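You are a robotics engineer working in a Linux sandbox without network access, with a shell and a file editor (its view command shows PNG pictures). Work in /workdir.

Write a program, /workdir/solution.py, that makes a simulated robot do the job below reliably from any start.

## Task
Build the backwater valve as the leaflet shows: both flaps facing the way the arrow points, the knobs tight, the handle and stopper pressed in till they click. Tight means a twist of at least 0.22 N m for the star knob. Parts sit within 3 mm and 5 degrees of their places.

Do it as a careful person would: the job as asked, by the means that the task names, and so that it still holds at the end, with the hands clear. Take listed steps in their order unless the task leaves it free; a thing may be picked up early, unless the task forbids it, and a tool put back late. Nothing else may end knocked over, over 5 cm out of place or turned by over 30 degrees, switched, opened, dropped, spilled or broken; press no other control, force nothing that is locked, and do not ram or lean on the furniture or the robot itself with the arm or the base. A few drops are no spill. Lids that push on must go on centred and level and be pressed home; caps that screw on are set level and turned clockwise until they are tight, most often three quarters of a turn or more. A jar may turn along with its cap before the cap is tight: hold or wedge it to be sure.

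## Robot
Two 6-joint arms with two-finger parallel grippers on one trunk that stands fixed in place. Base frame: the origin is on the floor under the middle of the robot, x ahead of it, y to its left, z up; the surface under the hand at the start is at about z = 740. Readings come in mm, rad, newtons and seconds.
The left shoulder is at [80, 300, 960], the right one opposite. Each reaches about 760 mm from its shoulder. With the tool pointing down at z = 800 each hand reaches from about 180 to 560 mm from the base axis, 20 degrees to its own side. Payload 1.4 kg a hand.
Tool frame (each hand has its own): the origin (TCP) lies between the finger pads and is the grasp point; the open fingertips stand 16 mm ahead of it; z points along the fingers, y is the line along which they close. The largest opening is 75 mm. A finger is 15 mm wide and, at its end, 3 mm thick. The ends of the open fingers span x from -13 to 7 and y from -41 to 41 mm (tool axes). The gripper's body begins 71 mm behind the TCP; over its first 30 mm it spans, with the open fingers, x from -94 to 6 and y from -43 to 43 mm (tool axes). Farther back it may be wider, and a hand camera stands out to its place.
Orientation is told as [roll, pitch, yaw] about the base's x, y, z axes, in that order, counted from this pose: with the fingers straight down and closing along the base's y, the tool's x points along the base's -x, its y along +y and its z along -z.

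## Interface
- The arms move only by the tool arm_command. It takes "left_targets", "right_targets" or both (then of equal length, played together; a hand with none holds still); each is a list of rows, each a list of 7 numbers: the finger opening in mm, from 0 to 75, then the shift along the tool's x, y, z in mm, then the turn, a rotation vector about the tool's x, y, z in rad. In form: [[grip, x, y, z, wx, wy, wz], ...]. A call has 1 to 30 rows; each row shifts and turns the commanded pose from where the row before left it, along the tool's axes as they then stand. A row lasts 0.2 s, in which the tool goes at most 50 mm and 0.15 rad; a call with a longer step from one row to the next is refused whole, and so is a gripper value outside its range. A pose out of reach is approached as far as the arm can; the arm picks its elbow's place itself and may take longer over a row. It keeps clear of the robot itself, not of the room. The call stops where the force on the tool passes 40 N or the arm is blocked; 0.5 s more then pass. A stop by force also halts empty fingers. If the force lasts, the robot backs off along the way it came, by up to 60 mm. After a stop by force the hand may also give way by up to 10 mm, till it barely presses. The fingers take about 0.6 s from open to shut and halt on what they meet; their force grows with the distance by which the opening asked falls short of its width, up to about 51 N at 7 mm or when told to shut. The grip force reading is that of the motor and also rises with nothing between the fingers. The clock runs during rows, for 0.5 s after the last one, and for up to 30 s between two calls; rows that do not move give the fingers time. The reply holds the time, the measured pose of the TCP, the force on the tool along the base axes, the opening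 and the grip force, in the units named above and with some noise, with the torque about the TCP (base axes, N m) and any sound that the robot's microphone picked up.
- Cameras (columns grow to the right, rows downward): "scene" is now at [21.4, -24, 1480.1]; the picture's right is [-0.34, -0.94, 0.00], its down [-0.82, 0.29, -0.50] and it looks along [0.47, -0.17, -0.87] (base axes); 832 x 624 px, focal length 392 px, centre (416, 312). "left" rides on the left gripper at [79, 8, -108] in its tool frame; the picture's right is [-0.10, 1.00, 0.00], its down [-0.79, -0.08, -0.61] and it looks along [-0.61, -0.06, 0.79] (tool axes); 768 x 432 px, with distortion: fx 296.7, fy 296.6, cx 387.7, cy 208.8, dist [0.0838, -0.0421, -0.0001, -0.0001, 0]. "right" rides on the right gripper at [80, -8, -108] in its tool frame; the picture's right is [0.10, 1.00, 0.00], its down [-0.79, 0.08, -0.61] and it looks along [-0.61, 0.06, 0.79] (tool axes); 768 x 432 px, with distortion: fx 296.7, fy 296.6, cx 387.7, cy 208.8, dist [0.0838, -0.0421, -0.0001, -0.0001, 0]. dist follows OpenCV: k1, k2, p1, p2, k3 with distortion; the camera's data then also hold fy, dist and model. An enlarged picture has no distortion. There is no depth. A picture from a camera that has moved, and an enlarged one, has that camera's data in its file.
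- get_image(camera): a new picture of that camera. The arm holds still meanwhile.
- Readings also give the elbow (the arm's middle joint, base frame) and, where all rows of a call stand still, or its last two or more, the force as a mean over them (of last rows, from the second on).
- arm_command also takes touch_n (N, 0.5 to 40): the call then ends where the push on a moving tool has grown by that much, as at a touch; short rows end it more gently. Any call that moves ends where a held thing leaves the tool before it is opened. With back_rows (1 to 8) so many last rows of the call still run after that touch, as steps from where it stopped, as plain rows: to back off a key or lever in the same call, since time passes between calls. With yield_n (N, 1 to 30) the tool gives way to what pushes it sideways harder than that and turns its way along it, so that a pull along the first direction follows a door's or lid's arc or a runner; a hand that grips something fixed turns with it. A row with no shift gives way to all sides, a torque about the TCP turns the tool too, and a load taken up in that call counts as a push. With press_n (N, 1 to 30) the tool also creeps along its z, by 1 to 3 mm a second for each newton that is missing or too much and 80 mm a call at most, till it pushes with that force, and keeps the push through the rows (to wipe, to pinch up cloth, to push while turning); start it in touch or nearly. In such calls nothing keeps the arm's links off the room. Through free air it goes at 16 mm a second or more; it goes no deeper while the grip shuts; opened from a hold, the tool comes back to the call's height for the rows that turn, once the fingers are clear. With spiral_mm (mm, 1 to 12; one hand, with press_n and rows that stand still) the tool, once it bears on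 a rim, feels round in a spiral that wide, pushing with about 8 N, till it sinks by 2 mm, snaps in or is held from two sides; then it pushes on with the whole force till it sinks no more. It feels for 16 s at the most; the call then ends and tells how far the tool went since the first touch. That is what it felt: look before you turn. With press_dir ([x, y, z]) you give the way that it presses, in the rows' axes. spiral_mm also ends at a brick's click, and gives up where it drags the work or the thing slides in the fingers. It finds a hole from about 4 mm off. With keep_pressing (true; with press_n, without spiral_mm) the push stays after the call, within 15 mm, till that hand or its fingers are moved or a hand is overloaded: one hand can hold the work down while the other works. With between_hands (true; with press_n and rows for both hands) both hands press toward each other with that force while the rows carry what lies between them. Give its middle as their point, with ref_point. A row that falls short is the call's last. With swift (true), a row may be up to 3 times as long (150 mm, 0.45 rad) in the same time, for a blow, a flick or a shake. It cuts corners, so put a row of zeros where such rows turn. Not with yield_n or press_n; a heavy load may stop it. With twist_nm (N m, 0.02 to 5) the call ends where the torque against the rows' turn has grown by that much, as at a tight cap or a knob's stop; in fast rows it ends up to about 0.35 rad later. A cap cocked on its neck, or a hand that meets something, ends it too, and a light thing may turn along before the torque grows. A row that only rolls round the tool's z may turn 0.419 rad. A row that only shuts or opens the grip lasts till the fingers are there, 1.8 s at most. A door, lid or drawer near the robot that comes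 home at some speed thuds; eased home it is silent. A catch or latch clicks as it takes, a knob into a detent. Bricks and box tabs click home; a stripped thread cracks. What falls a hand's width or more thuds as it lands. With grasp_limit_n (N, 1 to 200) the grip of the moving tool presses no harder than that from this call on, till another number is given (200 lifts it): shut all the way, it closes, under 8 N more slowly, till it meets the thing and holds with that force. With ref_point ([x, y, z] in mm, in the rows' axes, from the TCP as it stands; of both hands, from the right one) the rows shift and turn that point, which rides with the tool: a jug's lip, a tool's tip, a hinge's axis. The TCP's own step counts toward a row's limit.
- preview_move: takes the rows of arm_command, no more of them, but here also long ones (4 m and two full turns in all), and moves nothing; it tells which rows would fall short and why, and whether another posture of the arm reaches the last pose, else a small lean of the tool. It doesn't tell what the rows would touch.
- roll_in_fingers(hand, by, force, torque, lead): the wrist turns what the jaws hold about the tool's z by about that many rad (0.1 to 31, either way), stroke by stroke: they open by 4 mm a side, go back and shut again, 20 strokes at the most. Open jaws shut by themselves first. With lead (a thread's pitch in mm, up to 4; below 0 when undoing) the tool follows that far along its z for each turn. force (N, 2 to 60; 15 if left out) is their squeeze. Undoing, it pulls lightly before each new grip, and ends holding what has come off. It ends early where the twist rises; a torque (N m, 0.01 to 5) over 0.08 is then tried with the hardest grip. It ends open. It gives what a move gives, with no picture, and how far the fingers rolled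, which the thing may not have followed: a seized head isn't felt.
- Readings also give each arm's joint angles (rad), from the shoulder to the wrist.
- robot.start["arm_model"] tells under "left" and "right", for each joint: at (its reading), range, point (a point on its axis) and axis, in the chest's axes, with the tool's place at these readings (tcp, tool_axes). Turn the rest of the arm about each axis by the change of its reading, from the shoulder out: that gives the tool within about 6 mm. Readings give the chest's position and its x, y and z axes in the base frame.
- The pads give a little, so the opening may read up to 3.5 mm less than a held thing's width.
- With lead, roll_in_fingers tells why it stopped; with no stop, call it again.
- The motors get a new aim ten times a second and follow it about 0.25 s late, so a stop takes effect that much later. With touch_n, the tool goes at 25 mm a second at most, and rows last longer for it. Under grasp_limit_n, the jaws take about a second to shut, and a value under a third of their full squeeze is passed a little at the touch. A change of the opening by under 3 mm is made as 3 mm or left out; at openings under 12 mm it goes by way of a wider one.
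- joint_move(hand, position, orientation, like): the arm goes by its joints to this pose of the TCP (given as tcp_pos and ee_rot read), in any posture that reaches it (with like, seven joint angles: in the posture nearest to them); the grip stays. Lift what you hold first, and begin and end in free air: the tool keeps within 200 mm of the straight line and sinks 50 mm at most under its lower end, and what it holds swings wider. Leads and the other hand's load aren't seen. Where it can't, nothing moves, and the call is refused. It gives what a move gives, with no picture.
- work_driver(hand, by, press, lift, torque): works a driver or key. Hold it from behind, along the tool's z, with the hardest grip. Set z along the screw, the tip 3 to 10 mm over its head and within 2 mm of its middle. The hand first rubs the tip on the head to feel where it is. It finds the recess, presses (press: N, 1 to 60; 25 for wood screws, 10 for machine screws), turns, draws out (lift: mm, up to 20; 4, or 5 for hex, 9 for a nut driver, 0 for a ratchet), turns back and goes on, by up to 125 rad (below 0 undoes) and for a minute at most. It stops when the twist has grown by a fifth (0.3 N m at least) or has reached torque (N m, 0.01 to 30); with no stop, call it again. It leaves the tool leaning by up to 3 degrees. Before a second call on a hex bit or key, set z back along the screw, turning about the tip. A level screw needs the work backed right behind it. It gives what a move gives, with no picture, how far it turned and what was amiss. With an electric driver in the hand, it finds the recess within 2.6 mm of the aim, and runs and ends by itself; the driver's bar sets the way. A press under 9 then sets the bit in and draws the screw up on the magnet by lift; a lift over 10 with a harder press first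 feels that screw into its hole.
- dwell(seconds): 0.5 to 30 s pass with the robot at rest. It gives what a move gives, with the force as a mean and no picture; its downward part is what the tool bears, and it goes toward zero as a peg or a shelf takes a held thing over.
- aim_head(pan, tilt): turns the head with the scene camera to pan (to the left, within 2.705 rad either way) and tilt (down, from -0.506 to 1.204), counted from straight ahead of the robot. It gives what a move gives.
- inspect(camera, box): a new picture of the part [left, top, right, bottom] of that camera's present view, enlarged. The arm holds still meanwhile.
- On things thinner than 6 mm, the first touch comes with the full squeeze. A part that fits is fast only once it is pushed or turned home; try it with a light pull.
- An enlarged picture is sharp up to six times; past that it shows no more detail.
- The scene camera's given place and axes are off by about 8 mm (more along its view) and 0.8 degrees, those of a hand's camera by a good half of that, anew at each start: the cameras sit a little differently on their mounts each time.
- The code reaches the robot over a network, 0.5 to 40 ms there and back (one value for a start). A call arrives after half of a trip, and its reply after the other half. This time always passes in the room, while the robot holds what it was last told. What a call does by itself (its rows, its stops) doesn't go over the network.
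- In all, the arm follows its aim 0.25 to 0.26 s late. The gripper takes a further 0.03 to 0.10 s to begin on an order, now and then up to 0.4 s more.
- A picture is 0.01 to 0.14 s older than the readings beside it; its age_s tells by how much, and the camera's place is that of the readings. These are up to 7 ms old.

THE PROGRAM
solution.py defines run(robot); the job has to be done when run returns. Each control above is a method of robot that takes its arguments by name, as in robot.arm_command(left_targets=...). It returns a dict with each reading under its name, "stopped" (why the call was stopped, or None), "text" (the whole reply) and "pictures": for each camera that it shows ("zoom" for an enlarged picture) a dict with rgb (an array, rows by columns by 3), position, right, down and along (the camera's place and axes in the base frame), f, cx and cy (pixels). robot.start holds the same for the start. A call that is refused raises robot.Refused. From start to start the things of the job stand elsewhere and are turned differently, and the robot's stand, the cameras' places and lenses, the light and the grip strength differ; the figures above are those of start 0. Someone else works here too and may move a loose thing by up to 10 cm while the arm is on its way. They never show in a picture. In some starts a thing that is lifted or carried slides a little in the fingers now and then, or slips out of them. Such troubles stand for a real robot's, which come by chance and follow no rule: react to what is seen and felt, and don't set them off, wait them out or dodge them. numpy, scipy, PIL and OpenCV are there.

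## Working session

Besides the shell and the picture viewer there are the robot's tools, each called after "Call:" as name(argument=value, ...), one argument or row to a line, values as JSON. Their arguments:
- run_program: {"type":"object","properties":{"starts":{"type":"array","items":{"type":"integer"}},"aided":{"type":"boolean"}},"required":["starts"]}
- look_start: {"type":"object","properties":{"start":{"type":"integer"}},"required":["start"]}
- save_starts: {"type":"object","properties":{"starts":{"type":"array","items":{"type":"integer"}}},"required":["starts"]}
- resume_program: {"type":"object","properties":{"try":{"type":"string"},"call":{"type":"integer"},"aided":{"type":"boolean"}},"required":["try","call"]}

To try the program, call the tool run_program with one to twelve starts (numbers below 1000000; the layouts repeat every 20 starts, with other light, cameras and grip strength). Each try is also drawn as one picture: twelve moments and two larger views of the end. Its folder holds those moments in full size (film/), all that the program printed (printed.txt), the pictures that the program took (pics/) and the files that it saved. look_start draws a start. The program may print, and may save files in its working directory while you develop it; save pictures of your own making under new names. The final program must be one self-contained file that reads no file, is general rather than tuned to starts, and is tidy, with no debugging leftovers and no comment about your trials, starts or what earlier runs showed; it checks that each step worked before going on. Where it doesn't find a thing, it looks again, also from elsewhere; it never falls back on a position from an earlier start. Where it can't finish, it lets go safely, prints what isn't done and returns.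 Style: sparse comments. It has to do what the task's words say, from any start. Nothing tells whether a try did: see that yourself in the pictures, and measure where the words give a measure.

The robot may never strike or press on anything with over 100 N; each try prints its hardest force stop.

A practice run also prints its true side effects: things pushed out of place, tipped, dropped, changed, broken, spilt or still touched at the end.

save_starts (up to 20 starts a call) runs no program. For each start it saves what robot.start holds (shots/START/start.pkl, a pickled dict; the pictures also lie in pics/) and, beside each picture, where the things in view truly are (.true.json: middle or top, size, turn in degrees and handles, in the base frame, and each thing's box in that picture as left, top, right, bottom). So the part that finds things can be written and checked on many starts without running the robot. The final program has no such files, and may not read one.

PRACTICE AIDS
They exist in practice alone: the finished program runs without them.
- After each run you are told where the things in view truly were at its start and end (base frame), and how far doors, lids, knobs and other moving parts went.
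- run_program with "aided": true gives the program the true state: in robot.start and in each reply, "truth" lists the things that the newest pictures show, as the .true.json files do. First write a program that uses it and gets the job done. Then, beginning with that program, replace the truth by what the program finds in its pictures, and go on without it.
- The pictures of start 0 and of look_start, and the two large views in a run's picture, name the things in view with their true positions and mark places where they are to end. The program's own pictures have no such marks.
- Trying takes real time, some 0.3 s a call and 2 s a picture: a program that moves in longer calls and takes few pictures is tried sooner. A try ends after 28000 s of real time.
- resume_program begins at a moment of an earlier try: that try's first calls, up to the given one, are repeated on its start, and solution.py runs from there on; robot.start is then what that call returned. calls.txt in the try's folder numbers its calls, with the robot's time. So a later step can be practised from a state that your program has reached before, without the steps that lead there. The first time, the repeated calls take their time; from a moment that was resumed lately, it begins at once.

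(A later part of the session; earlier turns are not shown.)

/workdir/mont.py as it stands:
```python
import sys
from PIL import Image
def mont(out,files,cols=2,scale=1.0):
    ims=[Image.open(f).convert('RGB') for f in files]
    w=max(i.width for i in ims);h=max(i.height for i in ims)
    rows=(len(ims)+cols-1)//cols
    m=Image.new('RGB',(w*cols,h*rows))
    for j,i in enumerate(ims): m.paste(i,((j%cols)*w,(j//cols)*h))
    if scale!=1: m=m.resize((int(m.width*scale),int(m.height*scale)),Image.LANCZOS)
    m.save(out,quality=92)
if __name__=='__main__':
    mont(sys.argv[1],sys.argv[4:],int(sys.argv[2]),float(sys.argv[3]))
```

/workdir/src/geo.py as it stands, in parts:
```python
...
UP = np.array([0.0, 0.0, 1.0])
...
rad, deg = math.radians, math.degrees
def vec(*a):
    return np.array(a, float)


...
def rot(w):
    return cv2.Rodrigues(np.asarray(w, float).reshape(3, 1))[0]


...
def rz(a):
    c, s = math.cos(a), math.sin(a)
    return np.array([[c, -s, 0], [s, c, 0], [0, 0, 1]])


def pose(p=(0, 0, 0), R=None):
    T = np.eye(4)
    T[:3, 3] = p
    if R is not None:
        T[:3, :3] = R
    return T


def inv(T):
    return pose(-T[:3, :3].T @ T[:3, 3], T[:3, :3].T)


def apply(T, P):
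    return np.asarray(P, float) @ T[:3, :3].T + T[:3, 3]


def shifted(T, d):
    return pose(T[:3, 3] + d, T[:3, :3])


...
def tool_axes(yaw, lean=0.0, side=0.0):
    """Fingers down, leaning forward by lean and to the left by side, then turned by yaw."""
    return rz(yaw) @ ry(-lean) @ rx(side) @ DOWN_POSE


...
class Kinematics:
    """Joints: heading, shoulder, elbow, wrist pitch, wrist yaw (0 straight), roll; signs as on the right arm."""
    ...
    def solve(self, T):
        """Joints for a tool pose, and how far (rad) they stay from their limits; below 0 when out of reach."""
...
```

```bash
cd /workdir; d=$(ls -d runs/* | tail -1); ls $d $d/pics | head -40; head -n 50 $d/printed.txt | cut -c1-220
```

```text
runs/003_start1:
calls.txt
film
film.png
log.pkl
pics
printed.txt
solution.py

runs/003_start1/pics:
000_left.json
000_left.png
000_right.json
000_right.png
000_scene.json
000_scene.png
003_right.json
003_right.png
050_right.json
050_right.png
053_right.json
053_right.png
055_right.json
055_right.png
057_right.json
057_right.png
059_right.json
059_right.png
062_right.json
062_right.png
064_right.json
064_right.png
066_right.json
066_right.png
069_right.json
069_right.png
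/workdir/runs/003_start1
up 4 t 1.4 real 0.7 dp [ -2.1   1.6 -24.6] dq deg [-0.05 -3.12 10.39 -7.61  0.01  0.01] m -0.13 F [1.8, -1.2, 0.9]  
time_s: 1.4
left_tcp_pos: [399.4, 300.2, 885.4]
left_ee_rot: [0.004, -0.004, -0.003]
left_contact_force: [0.6, 0.1, 0.4]
left_ft_torque: [-0.01, -0.02, 0.01]
left_opening: 74.9
left_finger_force: 0.0
left_joint angles: [0.002, 0.471, 0.0, 1.616, 1.049, 1.574, -0.002]
left_elbow: [200.0, 299.9, 1194.9]
right_tcp_pos: [289.0, -569.5, 1011.6]
right_ee_rot: [-0.018, -0.004, -0.005]
right_contact_force: [1.8, -1.2, 0.9]
right_ft_torque: [0.02, 0.01, -0.01]
right_opening: 74.9
right_finger_force: 0.0
right_joint angles: [-0.775, 0.445, 0.0, 1.15, 1.531, 1.581, -0.77]
right_elbow: [156.2, -394.0, 1198.0]
right hand out of reach, approached as far as the arm can: row 4 (row 4: joint 4 at its end (1 is at the shoulder); short by 23.0 mm and 0.0 rad)
right joints allow a turn about the tool's z of: [0.175, -1.222]
chest position: [-0.0, 0.0, 959.9]
chest axes: [[1.0, 0.0, 0.0], [0.0, 1.0, 0.0], [0.0, 0.0, 1.0]]
head pan, tilt: [-0.22, 0.934]
dict_keys(['stopped', 'text', 'time_s', 'left_tcp_pos', 'left_ee_rot', 'left_contact_force', 'left_ft_torque', 'left_opening', 'left_finger_force', 'left_joint angles', 'left_elbow', 'right_tcp_pos', 'right_ee_rot', 'rig
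view 10 t 3.9 real 1.1 dp [ -2.6  -0.8 -23.6] dq deg [-0.07 -1.55  7.11 -5.81 -0.02 -0.15] m 0.54 F [0.5, 0.1, 0.9]  
zero 1 t 4.7 real 0.4 dp [ -2.2  -0.6 -23.3] dq deg [-0.07 -1.43  7.11 -5.81 -0.14 -0.15] m 0.54 F [-1.1, 0.0, -0.1]  
zero 1 t 5.4 real 0.3 dp [ -2.2  -0.6 -23.2] dq deg [-0.07 -1.43  7.11 -5.81 -0.14 -0.15] m 0.54 F [-1.0, -0.9, -0.3]  
dwell 0 t 7.9 real 0.0 dp [ -2.1  -0.6 -23.2] dq deg [-0.07 -1.43  7.05 -5.81 -0.14 -0.15] m 0.54 F [-0.4, -0.1, -0.1]  
s0+1 1 t 8.6 real 0.4 dp [ -1.9  -0.2 -23.1] dq deg [ 0.02 -1.47  7.03 -5.87 -0.09 -0.08] m 0.53 F [-3.2, -0.5, -0.6]  
s0+1 1 t 9.3 real 0.4 dp [ -0.4   0.8 -22.8] dq deg [ 0.1  -1.1   6.61 -5.82 -0.05 -0.  ] m 0.53 F [-0.8, -0.7, -0.9]  
s0+1 1 t 10.1 real 0.4 dp [ -1.9  -0.1 -23.7] dq deg [ 0.13 -1.43  7.12 -5.89 -0.01  0.07] m 0.53 F [-0.9, 0.7, -0.8]  
s0+1 1 t 10.8 real 0.4 dp [ -1.5   0.5 -23.2] dq deg [ 0.22 -1.41  7.06 -5.97  0.03  0.14] m 0.53 F [-1.4, 0.5, -0.8]  
s0+1 1 t 11.5 real 0.6 dp [ -2.1   0.7 -24. ] dq deg [ 0.18 -1.45  7.29 -6.04  0.07  0.21] m 0.53 F [-1.7, 0.7, 0.1]  
s0+1 1 t 12.2 real 0.4 dp [ -1.4   1.  -24. ] dq deg [ 0.26 -1.26  7.18 -6.07  0.12  0.29] m 0.53 F [-0.3, -0.3, -0.7]  
s0-1 1 t 12.9 real 0.4 dp [ -0.7   0.8 -23.9] dq deg [ 0.18 -1.1   6.89 -5.99  0.07  0.21] m 0.53 F [0.6, 0.7, -0.1]  
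s0-1 1 t 13.7 real 0.4 dp [ -0.8   1.2 -24.1] dq deg [ 0.27 -1.06  6.83 -5.97  0.15  0.2 ] m 0.53 F [-0.2, -0.4, 0.7]  
s0-1 1 t 14.4 real 0.4 dp [ -2.4   1.4 -24.5] dq deg [ 0.3  -1.37  7.12 -5.89  0.11  0.13] m 0.53 F [0.8, -0.8, 1.1]  
s0-1 1 t 15.1 real 0.4 dp [ -1.7   2.2 -24.3] dq deg [ 0.45 -1.1   6.9  -5.94  0.18  0.28] m 0.53 F [1.5, 0.8, 0.9]  
s0-1 1 t 15.8 real 0.4 dp [ -1.9   1.7 -24. ] dq deg [ 0.36 -1.3   7.03 -5.98  0.14  0.21] m 0.53 F [1.0, 0.3, 1.0]  
s0-1 1 t 16.6 real 0.5 dp [ -1.6   1.5 -23.2] dq deg [ 0.33 -1.26  6.82 -5.92  0.09  0.25] m 0.54 F [-0.3, 0.0, -0.1]  
s1+1 1 t 17.3 real 0.4 dp [ -2.3   1.1 -23.4] dq deg [ 0.24 -1.38  7.06 -5.93  0.1   0.14] m 0.54 F [0.3, -0.4, -0.1]  
s1+1 1 t 18.0 real 0.4 dp [ -2.1   1.4 -23.5] dq deg [ 0.31 -1.38  6.97 -5.94  0.17  0.26] m 0.54 F [-0.5, -0.5, -0.2]  
s1+1 1 t 18.7 real 0.4 dp [ -1.6   1.1 -23.1] dq deg [ 0.27 -1.27  6.93 -5.84  0.06  0.21] m 0.53 F [-1.2, -2.0, -1.4]  
s1+1 1 t 19.4 real 0.4 dp [ -2.4   1.6 -23.8] dq deg [ 0.35 -1.34  7.07 -5.85  0.13  0.21] m 0.53 F [-1.7, -0.7, -0.4]  
s1+1 1 t 20.2 real 0.4 dp [ -1.5   1.2 -23.9] dq deg [ 0.31 -1.23  6.93 -5.87  0.08  0.1 ] m 0.53 F [1.0, -0.4, 0.5]  
s1+1 1 t 20.9 real 0.4 dp [ -1.5   0.2 -24. ] dq deg [ 0.11 -1.25  6.96 -5.89 -0.02  0.05] m 0.53 F [-1.2, 0.1, -0.8]  
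s1-1 1 t 21.6 real 0.5 dp [ -1.3   1.7 -24.1] dq deg [ 0.31 -1.12  6.82 -5.87  0.14  0.33] m 0.53 F [-0.3, 0.2, 0.6]  
s1-1 1 t 22.3 real 0.4 dp [ -1.2   2.2 -24.4] dq deg [ 0.46 -0.99  6.79 -5.85  0.3   0.5 ] m 0.53 F [0.1, 0.4, -0.2]  
s1-1 1 t 23.1 real 0.4 dp [ -1.7   1.6 -24.6] dq deg [ 0.45 -1.1   6.93 -5.95  0.46  0.61] m 0.53 F [0.3, 0.5, -0.4]  
```

```bash
cd /workdir; P=runs/003_start1/pics; python3 mont.py tmp/a.jpg 3 0.85 $P/003_right.png $P/05*.png $P/06[246]*.png
```

```text
(no output)
```

View /workdir/tmp/a.jpg

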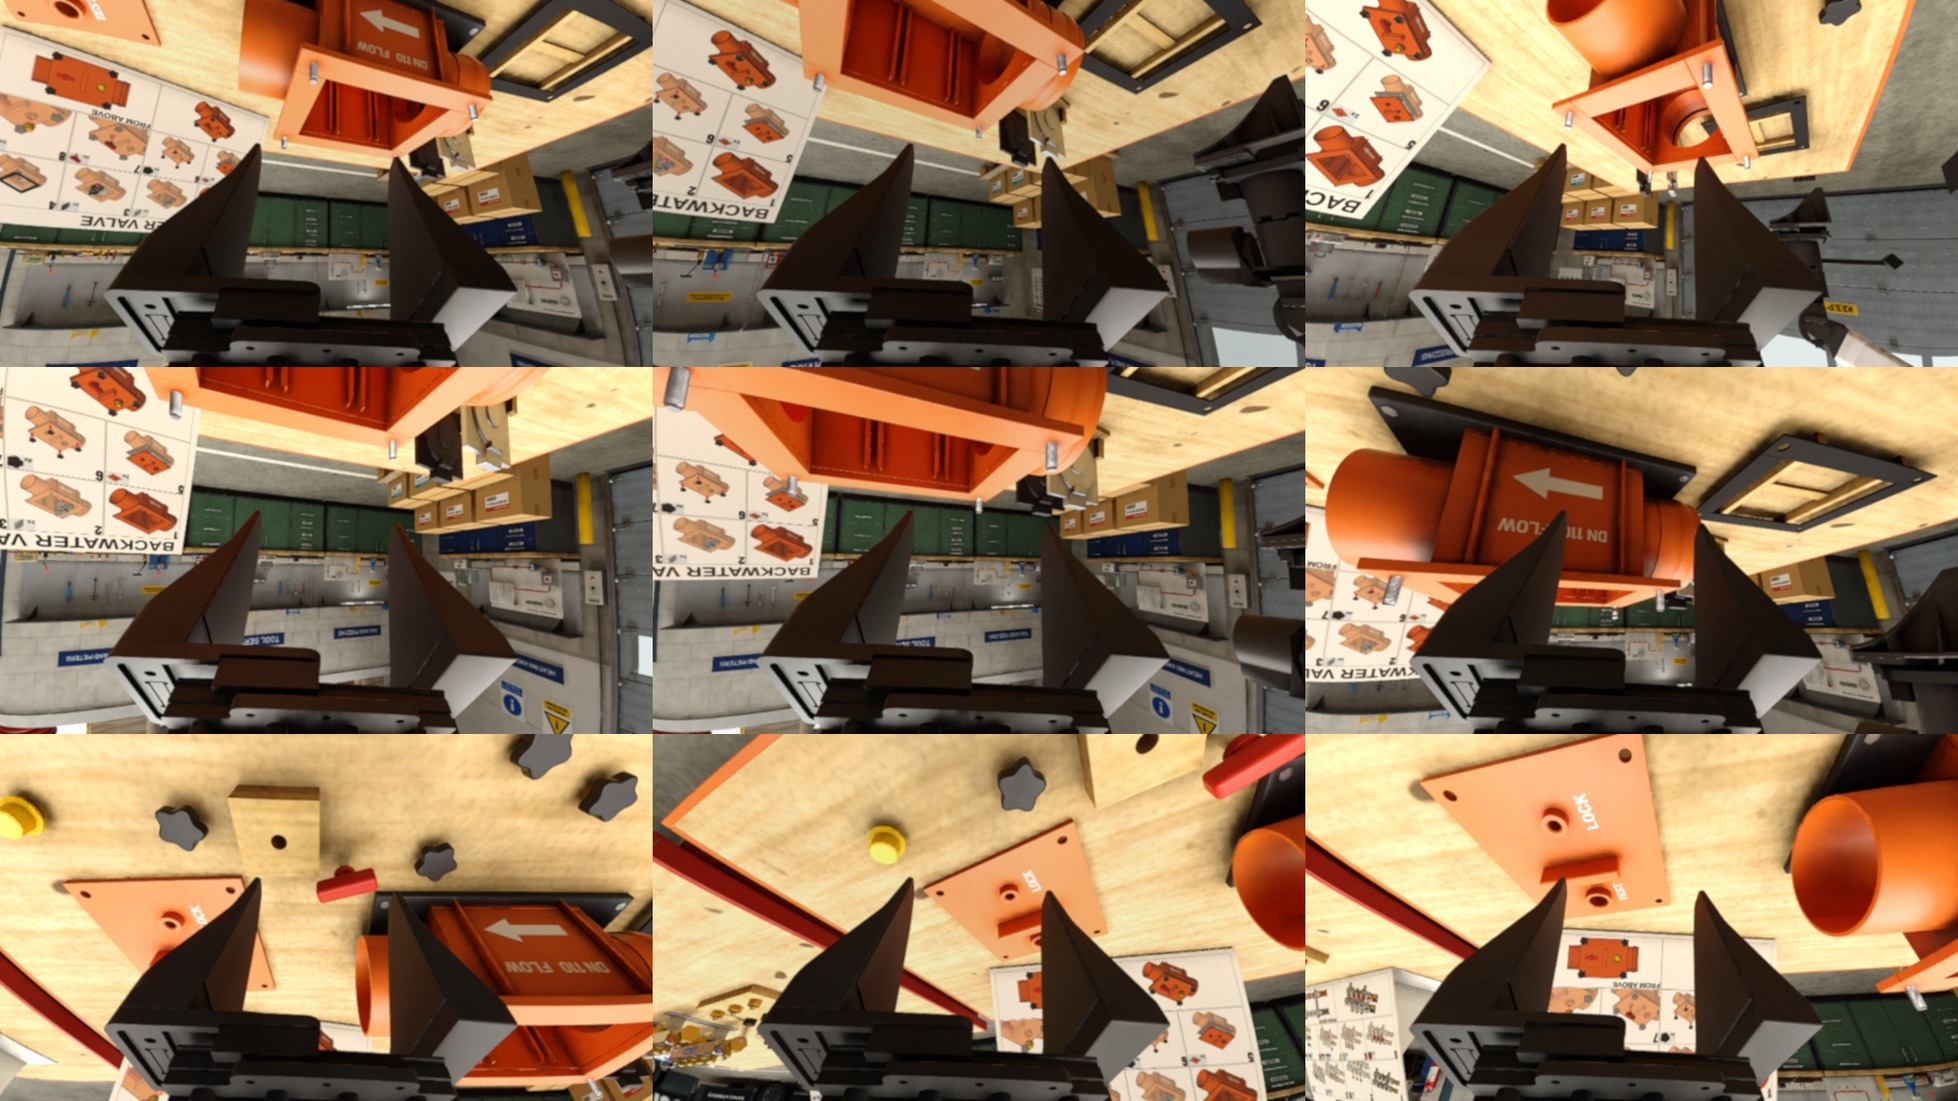

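```bash
cd /workdir; cat > tmp/meas.py <<'E'
import sys,json; sys.path.insert(0,'src')
from geo import *
np.set_printoptions(precision=1,suppress=True,linewidth=150)
def cam(n,run='runs/002_start1'):
    return json.load(open(f'{run}/pics/{n:03d}_zoom.json'))
c0=cam(7);T0=pose(c0['position'],np.c_[c0['right'],c0['down'],c0['along']])
u,_,vt=np.linalg.svd(T0[:3,:3]);T0[:3,:3]=u@vt
def nrm(n,uv): c=cam(n); return vec((uv[0]+.5-c['cx'])/c['f'],(uv[1]+.5-c['cy'])/c['f'])
lid=[nrm(9,(u-832,v-624)) for u,v in [(875,771),(1272,688),(1555,1088),(1113,1200)]]
gas=[nrm(11,(u-832,v)) for u,v in [(1489,51),(1542,431),(927,577)]]
blk=[nrm(10,p) for p in [(176,236),(315,209),(375,335),(228,366)]]
def res(x):
    T=T0@pose(x[:3],rot(x[3:6]));Ti=inv(T)
    L=apply(pose((588+x[8],-475+x[9],746),rz(rad(-177+x[6]))),[(-112,-92,0),(-112,92,0),(112,92,0),(112,-92,0)])
    G=apply(pose((492+x[10],208+x[11],759),rz(rad(-87+x[7]))),[(110,90,0),(110,-90,0),(-110,-90,0)])
    B=vec(415,-340,774)+np.array([(35,35,0),(35,-35,0),(-35,-35,0),(-35,35,0)])
    P=apply(Ti,np.r_[L,G,B]);return np.r_[((P[:,:2]/P[:,2:]-np.r_[lid,gas,blk])*2000).ravel(),x[:3]/6,x[3:6]/.01,x[6:12]/.3]
s=least_squares(res,np.zeros(12));
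T=T0@pose(s.x[:3],rot(s.x[3:6]))
def bp(n,uv,ax,val):
    d=T[:3,:3]@np.r_[nrm(n,uv),1];return T[:3,3]+d*(val-T[ax,3])/d[ax]
if __name__=='__main__':
    print(s.x,s.fun)
    print('base plate bottom corners z=740',bp(7,(950-832,604),2,740),bp(7,(1567-832,487),2,740))
    for z in (880,885,890,895):
        P=[bp(7,(u-832,v),2,z) for u,v in [(942,107),(1416,35),(1524,333),(988,431)]]
        print(z,np.array(P).ravel(),np.mean(P,0))
E
python3 tmp/meas.py
```

```text
[  0.5  -9.7 -11.3  -0.    0.   -0.    0.4  -0.5   0.4  -0.2   0.    0.1] [ 0.   1.2  0.2 -0.8  0.3  1.7 -0.8  0.8  0.6 -1.3 -0.5 -0.1  0.2  1.3 -2.1 -1.   0.5 -1.3  1.1  0.2  0.4 -0.8  0.1 -1.6 -1.9 -0.2  0.2 -0.1  1.4
 -1.8  1.5 -0.5  0.1  0.2]
base plate bottom corners z=740 [491.6  59.2 740. ] [ 491.5 -240.5  740. ]
880 [ 671.9   22.3  880.   670.9 -204.3  880.   485.7 -204.6  880.   484.5   22.   880. ] [578.2 -91.1 880. ]
885 [ 666.8   22.   885.   665.8 -202.8  885.   482.1 -203.1  885.   480.9   21.7  885. ] [573.9 -90.6 885. ]
890 [ 661.7   21.7  890.   660.7 -201.3  890.   478.4 -201.6  890.   477.2   21.3  890. ] [569.5 -90.  890. ]
895 [ 656.5   21.4  895.   655.6 -199.8  895.   474.8 -200.1  895.   473.6   21.   895. ] [565.1 -89.4 895. ]
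```

```bash
cd /workdir; cat > tmp/meas2.py <<'E'
from meas import *
C=vec(572.5,-90.4,886.5)
def B(p): d=p-C; return vec(-d[1],d[0],d[2])
def b(u,v,ax,val):
    a={'x':1,'y':0,'z':2}[ax]; val={'x':C[1]-val,'y':C[0]+val,'z':C[2]+val}[ax]
    return B(bp(7,(u-832,v),a,val))
print('outer',[b(u,v,'z',0) for u,v in [(942,107),(1416,35),(1524,333),(988,431)]])
print('inner',[b(u,v,'z',0) for u,v in [(1021,142),(1366,86),(1433,291),(1056,358)]])
print('stud base',[b(u,v,'z',0) for u,v in [(977,125),(1393,60),(1482,311),(1017,392)]])
print('stud top',[b(u,v,'y',y) for u,v,y in [(972,95,78),(1394,30,78),(1485,283,-78),(1013,364,-78)]])
print('flange lower',b(995,437,'y',-92),b(1521,337,'y',-92))
print('floor far',b(1361,271,'y',63),b(1058,316,'y',63))
for y in (55,58): print('ribs',[b(u,v,'y',y) for u,v in [(1086,160),(1115,155),(1236,137),(1267,132),(1111,320),(1135,318),(1248,298),(1270,293)]])
print('wall',[b(u,v,'y',-68) for u,v in [(1060,428),(1081,544),(1432,478),(1441,360)]])
print('outer ribs',[b(u,v,'y',-74) for u,v in [(1117,420),(1136,550),(1386,504),(1393,370)]])
print('plate top',[b(u,v,'y',-80) for u,v in [(948,593),(1567,474)]], 'bolts',[b(u,v,'z',-134) for u,v in [(967,565),(1539,458)]])
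print('arrow',[b(u,v,'y',-68) for u,v in [(1170,474),(1172,490),(1283,440),(1283,481),(1347,450)]])
print('pipe',[b(u,v,'y',0) for u,v in [(1596,225),(847,300)]])
L=inv(pose((588.4,-475.2,740),rz(rad(-176.6))))
l=lambda u,v,z: apply(L,bp(9,(u-832,v-624),2,740+z))
print('lid holes',[l(u,v,6) for u,v in [(922,788),(1258,717),(1499,1067),(1130,1157)]], 'hole w',l(1116,1157,6),l(1145,1157,6))
for z in (14,16,18): print(z,'test',l(1132,788,z),l(1085,790,z),l(1179,786,z),l(1102,790,z),l(1164,786,z),'lock',l(1276,1014,z),l(1243,1016,z),l(1309,1012,z),l(1260,1014,z),l(1292,1014,z))
print('bar',[l(u,v,36) for u,v in [(1098,882),(1311,836),(1321,858),(1108,905)]],l(1101,949,6),l(1302,905,6))
print('lid bottom',l(1113,1208,0),l(1552,1098,0))
G=inv(pose((492,208.1,759),rz(rad(-87.5))))
g=lambda u,v,z=0: apply(G,bp(11,(u-832,v),2,759+z))
print('gasket holes',[g(u,v) for u,v in [(977,185),(1461,81),(1503,408),(965,537),(1489,408),(1517,408)]],'inner',[g(u,v) for u,v in [(1015,205),(1429,112),(1459,387),(1010,494)]])
print('rest',[g(u,v,-3) for u,v in [(1062,196),(1088,190),(1062,480),(1089,474),(1364,130),(1387,126),(1389,401),(1415,397),(1064,550),(1100,322),(1100,355)]])
print('block hole',bp(10,(258,284),2,774),bp(10,(289,284),2,774))
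E
cd tmp; sed -i "s#'src'#'/workdir/src'#; s#run='runs#run='/workdir/runs#" meas.py; python3 meas2.py | sed 's/array//g'
```

```text
outer [([-112.3,   92.7,    0. ]), ([112. ,  91.7,   0. ]), ([112.3, -91.5,   0. ]), ([-112. ,  -92.7,    0. ])]
inner [([-79.6,  62.9,   0. ]), ([81. , 63.8,  0. ]), ([ 80.8, -61.4,   0. ]), ([-80.4, -62.1,   0. ])]
stud base [([-97.9,  77.9,   0. ]), ([97.3, 77.7,  0. ]), ([ 98.2, -76.4,   0. ]), ([-98.2, -76. ,   0. ])]
stud top [([-97.3,  78. ,  18.9]), ([97.3, 78. , 18.7]), ([ 97.6, -78. ,  20.7]), ([-97.2, -78. ,  21.5])]
flange lower [-109.9  -92.    -5.9] [111.  -92.   -1.8]
floor far [  80.5   63.  -133.4] [ -77.6   63.  -127.8]
ribs [([-52.1,  55. ,  -9.9]), ([-38.8,  55. ,  -9.7]), ([ 17.5,  55. , -10.6]), ([ 32.1,  55. , -10.6]), ([ -51.7,   55. , -128.3]), ([ -39.5,   55. , -130. ]), ([  19.1,   55. , -129.6]), ([  30.6,   55. , -128.6])]
ribs [([-52. ,  58. , -13.1]), ([-38.6,  58. , -12.9]), ([ 17.9,  58. , -13.8]), ([ 32.6,  58. , -13.8]), ([ -51.6,   58. , -132.1]), ([ -39.3,   58. , -133.8]), ([  19.5,   58. , -133.3]), ([  31.1,   58. , -132.3])]
wall [([-84.3, -68. , -41.3]), ([ -85.3,  -68. , -136.5]), ([  85.1,  -68. , -136.4]), ([ 84.7, -68. , -41.4])]
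outer ribs [([-59.9, -74. , -34.5]), ([ -60.5,  -74. , -141.2]), ([  61. ,  -74. , -142.2]), ([ 61.2, -74. , -34.1])]
plate top [([-149.1,  -80. , -137.9]), ([ 149.3,  -80. , -136.2])] bolts [([-138.6,  -69.4, -134. ]), ([ 138.1,  -69.5, -134. ])]
arrow [([-39.9, -68. , -91.7]), ([ -39.8,  -68. , -105.1]), ([ 12.7, -68. , -81.1]), ([  12.1,  -68. , -114.8]), ([ 42.7, -68. , -98.7])]
pipe [([178.6,   0. , -50.7]), ([-164.8,    0. ,  -14.5])]
lid holes [([-98.5, -76.7,   6. ]), ([-97.5,  77.5,   6. ]), ([96.3, 77.2,  6. ]), ([ 95.8, -76.9,   6. ])] hole w [ 94.4 -81.9   6. ] [ 97.4 -71.5   6. ]
14 test [-68.2   2.1  14. ] [-72.5 -17.   14. ] [-63.9  21.3  14. ] [-70.5 -10.3  14. ] [-65.6  15.3  14. ] lock [54.8  2.4 14. ] [ 52.2 -10.2  14. ] [57.4 15.1 14. ] [53.1 -3.5 14. ] [56.5  8.3 14. ]
16 test [-66.6   0.8  16. ] [-70.9 -18.2  16. ] [-62.3  19.9  16. ] [-69.  -11.5  16. ] [-64.  14.  16.] lock [56.1  1.1 16. ] [ 53.5 -11.5  16. ] [58.7 13.7 16. ] [54.4 -4.8 16. ] [57.8  7.  16. ]
18 test [-65.   -0.5  18. ] [-69.3 -19.5  18. ] [-60.8  18.5  18. ] [-67.4 -12.8  18. ] [-62.4  12.6  18. ] lock [57.3 -0.2 18. ] [ 54.8 -12.8  18. ] [59.9 12.4 18. ] [55.7 -6.1 18. ] [59.   5.7 18. ]
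bar [([ -9. , -47.2,  36. ]), ([-7.9, 44. , 36. ]), ([ 3.6, 42.1, 36. ]), ([  2.8, -48.6,  36. ])] [  1.3 -43.2   6. ] [ 2.5 44.4  6. ]
lid bottom [111.6 -89.9   0. ] [111.6  93.3   0. ]
gasket holes [([-97.5,  76.7,   0. ]), ([96.8, 77. ,  0. ]), ([ 97.1, -76.9,   0. ]), ([-97.4, -77.2,   0. ]), ([ 92. , -75.5,   0. ]), ([102.2, -78.3,   0. ])] inner [([-82.5,  63. ,   0. ]), ([82.4, 64.8, -0. ]), ([ 81.9, -63.9,   0. ]), ([-82. , -64.3,   0. ])]
rest [([-65.4,  64.6,  -3. ]), ([-55.2,  64.8,  -3. ]), ([-64.6, -62. ,  -3. ]), ([-54.9, -62.1,  -3. ]), ([55.1, 65. , -3. ]), ([64.5, 64.5, -3. ]), ([ 55.2, -61.2,  -3. ]), ([ 64.8, -62.1,  -3. ]), ([-63.7, -90.2,  -3. ]), ([-50.7,   1.9,  -3. ]), ([-50.8, -12.8,  -3. ])]
block hole [ 416.6 -333.3  774. ] [ 413.5 -347.1  774. ]
```

```bash
cd /workdir/tmp; cat > meas3.py <<'E'
from meas import *
def mk(P):
    Pi=inv(P)
    def f(u,v,ax,val,n=8):
        o=apply(Pi,T[:3,3]);d=Pi[:3,:3]@T[:3,:3]@np.r_[nrm(n,(u,v-624)),1]
        return o+d*(val-o[ax])/d[ax]
    return f
g=mk(pose((682,186,750),rz(rad(166))))
print('tab top',[g(u,v,2,130) for u,v in [(179,853),(313,857),(310,885),(174,881)]])
for z in (116,118,120):print('plate top',[g(u,v,2,z) for u,v in [(70,885),(447,895),(445,908),(67,898)]])
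print('tab bottom',g(190,920,0,5),g(312,924,0,5))
print('hinge',g(211,930,0,8),g(303,933,0,8),g(218,950,0,8))
print('disc',[g(u,v,0,5) for u,v in [(161,995),(454,1045),(335,1108),(280,938)]])
print('boss',[g(u,v,0,8) for u,v in [(251,1020),(361,1038),(318,1066),(297,1000)]])
print('plate bottom',g(205,1112,2,0),g(500,1120,2,0))
r=mk(pose((720,176,740),rz(rad(-14))))
print('rack',[r(u,v,2,10) for u,v in [(151,1158),(544,1162),(606,928)]],r(160,1175,2,0))
print('posts',[r(u,v,2,45) for u,v in [(129,1052),(178,1054),(175,1073),(125,1071),(479,1060),(526,1061),(524,1084),(475,1082),(551,1021),(549,1042),(521,914),(564,915),(563,932),(518,931),(578,879),(576,897)]])
E
python3 meas3.py | sed 's/array//g'
```

```text
tab top [([ -6.4, -22.7, 130. ]), ([ -5.8,  21.1, 130. ]), ([  6.5,  23.2, 130. ]), ([  5.9, -20.9, 130. ])]
plate top [([ -4.3, -63. , 116. ]), ([ -3.2,  61.7, 116. ]), ([  2.6,  62.3, 116. ]), ([  1.4, -62.2, 116. ])]
plate top [([ -2.5, -61.7, 118. ]), ([ -1.3,  62.6, 118. ]), ([  4.4,  63.2, 118. ]), ([  3.2, -60.9, 118. ])]
plate top [([ -0.7, -60.3, 120. ]), ([  0.5,  63.5, 120. ]), ([  6.2,  64.1, 120. ]), ([  5.1, -59.6, 120. ])]
tab bottom [  5.  -22.6 110.4] [  5.   17.3 109.6]
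hinge [  8.  -15.3 109.1] [  8.   14.8 108.5] [  8.  -16.3  99.2]
disc [([  5. , -45.6,  72.1]), ([ 5. , 48.3, 48.4]), ([ 5. , -4.1, 11.4]), ([  5. ,   4.5, 102.4])]
boss [([  8. , -16.8,  63.4]), ([ 8. , 18.5, 54.9]), ([ 8. , -1.2, 39. ]), ([ 8. ,  2.3, 74.4])]
plate bottom [ -0.8 -56.3   0. ] [ 0.1 51.5  0. ]
rack [([-59.8,  70.4,  10. ]), ([-57.9, -70.6,  10. ]), ([ 54.5, -72.4,  10. ])] [-59.9  70.6   0. ]
posts [([-39.5,  71.7,  45. ]), ([-40. ,  54.2,  45. ]), ([-48.5,  52.9,  45. ]), ([-48.1,  70.6,  45. ]), ([-39.9, -52.2,  45. ]), ([-39.9, -68.8,  45. ]), ([-50.3, -70.1,  45. ]), ([-49.8, -52.9,  45. ]), ([-21.5, -74. ,  45. ]), ([-31.1, -75.2,  45. ]), ([ 29.3, -53.1,  45. ]), ([ 29.2, -68.9,  45. ]), ([ 20.9, -70.2,  45. ]), ([ 20.9, -53.7,  45. ]), ([ 47.2, -70.7,  45. ]), ([ 38.2, -71.7,  45. ])]
```

```bash
cd /workdir; cat > tmp/lay.py <<'E'
import sys,json,pickle,os; sys.path.insert(0,'/workdir/src')
from geo import *
np.set_printoptions(precision=1,suppress=True,linewidth=170)
LAY={}
for i in range(20):
    if not os.path.exists(f'/workdir/shots/{i}'): continue
    seen={}
    for c in ['scene','left','right']:
        for t in json.load(open(f'/workdir/shots/{i}/pics/000_{c}.true.json'))['things']:
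            seen[(t['name'],tuple(t['centre']))]=t
    L={}
    for t in seen.values(): L.setdefault(t['name'],[]).append(t)
    b=L['lever block'][0];y=rad(b['yaw'])
    p=vec(*b['centre'][:2],886)+rz(y+math.pi/2)@vec(157.5,250,0)
    L['body']=pose(p,rz(y));LAY[i]=L
st=pickle.load(open('/workdir/shots/0/start.pkl','rb'))
K={h:Kinematics(st,h) for h in ('left','right')}
def P(t,z): return pose((*t['centre'][:2],z),rz(rad(t['yaw'])))
def mg(h,Ts): return min(K[h].solve(T)[1] for T in Ts)
E
cat > tmp/reach1.py <<'E'
from lay import *
for i,L in LAY.items():
    B=L['body'];out=f'{i:2d} body {B[:2,3]} '
    for name,sx in (('steel flap gate',-45),('black flap gate',25)):
        G=P(L[name][0],750)
        pick=[G,shifted(G,UP*42)];put=[B@pose((sx,0,z)) for z in (-134,-60,8)]
        res=[]
        for h in K:
            bp=bq=bb=(-9,)
            for yaw in (0,180,90,-90):
                for lean in range(-85,86,5):
                    # closing direction stays level
                    g=pose((0,0,122),tool_axes(rad(yaw),rad(lean)))
                    a=mg(h,[T@g for T in pick]);b=mg(h,[T@g for T in put])
                    sc=lambda m:(min(m,.15)-abs(lean)*1e-4,yaw,lean)
                    bp=max(bp,sc(a));bq=max(bq,sc(b));bb=max(bb,sc(min(a,b)))
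            f=lambda b:'%5.2f y%4d l%3d'%b if b[0]>0 else '      -        '
            res.append(f'{h[0]} pick {f(bp)} put {f(bq)} both {f(bb)}')
        print(out,name[:5],' | '.join(res))
E
cd tmp; python3 reach1.py
```

```text
 0 body [ 472.5 -340. ]  steel l pick  0.15 y 180 l 20 put       -         both       -         | r pick  0.15 y -90 l 25 put  0.15 y  90 l 15 both       -        
 0 body [ 472.5 -340. ]  black l pick  0.15 y 180 l 35 put       -         both       -         | r pick  0.15 y -90 l 35 put  0.15 y  90 l 15 both       -        
 1 body [572.5 -90. ]  steel l pick  0.15 y 180 l 45 put  0.14 y  90 l 55 both       -         | r pick       -         put  0.15 y  90 l 45 both       -        
 1 body [572.5 -90. ]  black l pick  0.14 y 180 l 60 put  0.14 y  90 l 70 both       -         | r pick       -         put  0.15 y  90 l 35 both       -        
 2 body [572.5 -40. ]  steel l pick  0.15 y 180 l 20 put  0.14 y  90 l 50 both  0.07 y  90 l 55 | r pick  0.14 y 180 l 85 put  0.14 y  90 l 50 both  0.14 y 180 l 85
 2 body [572.5 -40. ]  black l pick  0.15 y 180 l 35 put  0.14 y  90 l 60 both       -         | r pick       -         put  0.15 y  90 l 40 both       -        
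 3 body [572.5  10. ]  steel l pick  0.14 y 180 l 55 put  0.15 y  90 l 45 both       -         | r pick       -         put  0.14 y  90 l 60 both       -        
 3 body [572.5  10. ]  black l pick  0.14 y 180 l 75 put  0.14 y  90 l 50 both       -         | r pick       -         put  0.14 y  90 l 50 both       -        
 4 body [433.6 376.1]  steel l pick  0.15 y 180 l  0 put  0.15 y 180 l-15 both  0.09 y 180 l -5 | r pick       -         put       -         both       -        
 4 body [433.6 376.1]  black l pick  0.15 y 180 l 10 put  0.15 y  90 l 15 both       -         | r pick       -         put       -         both       -        
 5 body [572.5 -40. ]  steel l pick  0.14 y 180 l 50 put  0.14 y  90 l 50 both       -         | r pick       -         put  0.14 y  90 l 50 both       -        
 5 body [572.5 -40. ]  black l pick  0.14 y 180 l 70 put  0.14 y  90 l 60 both       -         | r pick       -         put  0.15 y  90 l 40 both       -        
 6 body [ 572.5 -140. ]  steel l pick  0.15 y 180 l 30 put  0.14 y  90 l 65 both       -         | r pick       -         put  0.15 y  90 l 40 both       -        
 6 body [ 572.5 -140. ]  black l pick  0.15 y 180 l 45 put  0.14 y  90 l 85 both       -         | r pick       -         put  0.15 y  90 l 35 both       -        
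 8 body [572.5 -40. ]  steel l pick  0.15 y 180 l 35 put  0.14 y  90 l 50 both       -         | r pick       -         put  0.14 y  90 l 50 both       -        
 8 body [572.5 -40. ]  black l pick  0.14 y 180 l 50 put  0.14 y  90 l 60 both       -         | r pick       -         put  0.15 y  90 l 40 both       -        
 9 body [572.5 -90. ]  steel l pick  0.15 y 180 l 40 put  0.14 y  90 l 55 both       -         | r pick       -         put  0.15 y  90 l 45 both       -        
 9 body [572.5 -90. ]  black l pick  0.14 y 180 l 55 put  0.14 y  90 l 70 both       -         | r pick       -         put  0.15 y  90 l 35 both       -        
10 body [572.5 -40. ]  steel l pick  0.15 y 180 l 40 put  0.14 y  90 l 50 both       -         | r pick       -         put  0.14 y  90 l 50 both       -        
10 body [572.5 -40. ]  black l pick  0.14 y 180 l 55 put  0.14 y  90 l 60 both       -         | r pick       -         put  0.15 y  90 l 40 both       -        
11 body [572.5  10. ]  steel l pick  0.15 y 180 l 45 put  0.15 y  90 l 45 both       -         | r pick       -         put  0.14 y  90 l 60 both       -        
11 body [572.5  10. ]  black l pick  0.14 y 180 l 60 put  0.14 y  90 l 50 both       -         | r pick       -         put  0.14 y  90 l 50 both       -        
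12 body [572.5 -90. ]  steel l pick  0.14 y  90 l 55 put  0.14 y  90 l 55 both  0.14 y  90 l 55 | r pick  0.14 y 180 l 75 put  0.15 y  90 l 45 both  0.14 y 180 l 75
12 body [572.5 -90. ]  black l pick  0.14 y 180 l 75 put  0.14 y  90 l 70 both  0.14 y  90 l 75 | r pick       -         put  0.15 y  90 l 35 both       -        
13 body [362.6 447.1]  steel l pick  0.15 y  90 l  0 put  0.15 y  90 l 10 both  0.15 y  90 l 10 | r pick       -         put       -         both       -        
13 body [362.6 447.1]  black l pick  0.15 y 180 l 20 put  0.15 y  90 l 10 both       -         | r pick       -         put       -         both       -        
14 body [472.5 260. ]  steel l pick  0.15 y 180 l 20 put  0.15 y  90 l 15 both       -         | r pick       -         put       -         both       -        
14 body [472.5 260. ]  black l pick  0.15 y 180 l 35 put  0.15 y  90 l 15 both       -         | r pick       -         put  0.14 y 180 l 75 both       -        
15 body [ 376.1 -433.6]  steel l pick       -         put       -         both       -         | r pick  0.15 y 180 l 40 put  0.15 y  90 l 15 both  0.15 y 180 l 40
15 body [ 376.1 -433.6]  black l pick       -         put       -         both       -         | r pick  0.14 y 180 l 55 put  0.15 y  90 l 10 both  0.14 y 180 l 55
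16 body [572.5  10. ]  steel l pick  0.15 y 180 l 40 put  0.15 y  90 l 45 both       -         | r pick       -         put  0.14 y  90 l 60 both       -        
16 body [572.5  10. ]  black l pick  0.14 y 180 l 55 put  0.14 y  90 l 50 both       -         | r pick       -         put  0.14 y  90 l 50 both       -        
17 body [572.5 -40. ]  steel l pick  0.15 y 180 l 25 put  0.14 y  90 l 50 both       -         | r pick       -         put  0.14 y  90 l 50 both       -        
17 body [572.5 -40. ]  black l pick  0.15 y 180 l 45 put  0.14 y  90 l 60 both       -         | r pick       -         put  0.15 y  90 l 40 both       -        
18 body [572.5 -90. ]  steel l pick  0.15 y 180 l 40 put  0.14 y  90 l 55 both       -         | r pick       -         put  0.15 y  90 l 45 both       -        
18 body [572.5 -90. ]  black l pick  0.14 y 180 l 60 put  0.14 y  90 l 70 both       -         | r pick       -         put  0.15 y  90 l 35 both       -        
19 body [572.5  10. ]  steel l pick  0.15 y 180 l 45 put  0.15 y  90 l 45 both       -         | r pick       -         put  0.14 y  90 l 60 both       -        
19 body [572.5  10. ]  black l pick  0.14 y 180 l 60 put  0.14 y  90 l 50 both       -         | r pick       -         put  0.14 y  90 l 50 both       -        
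```

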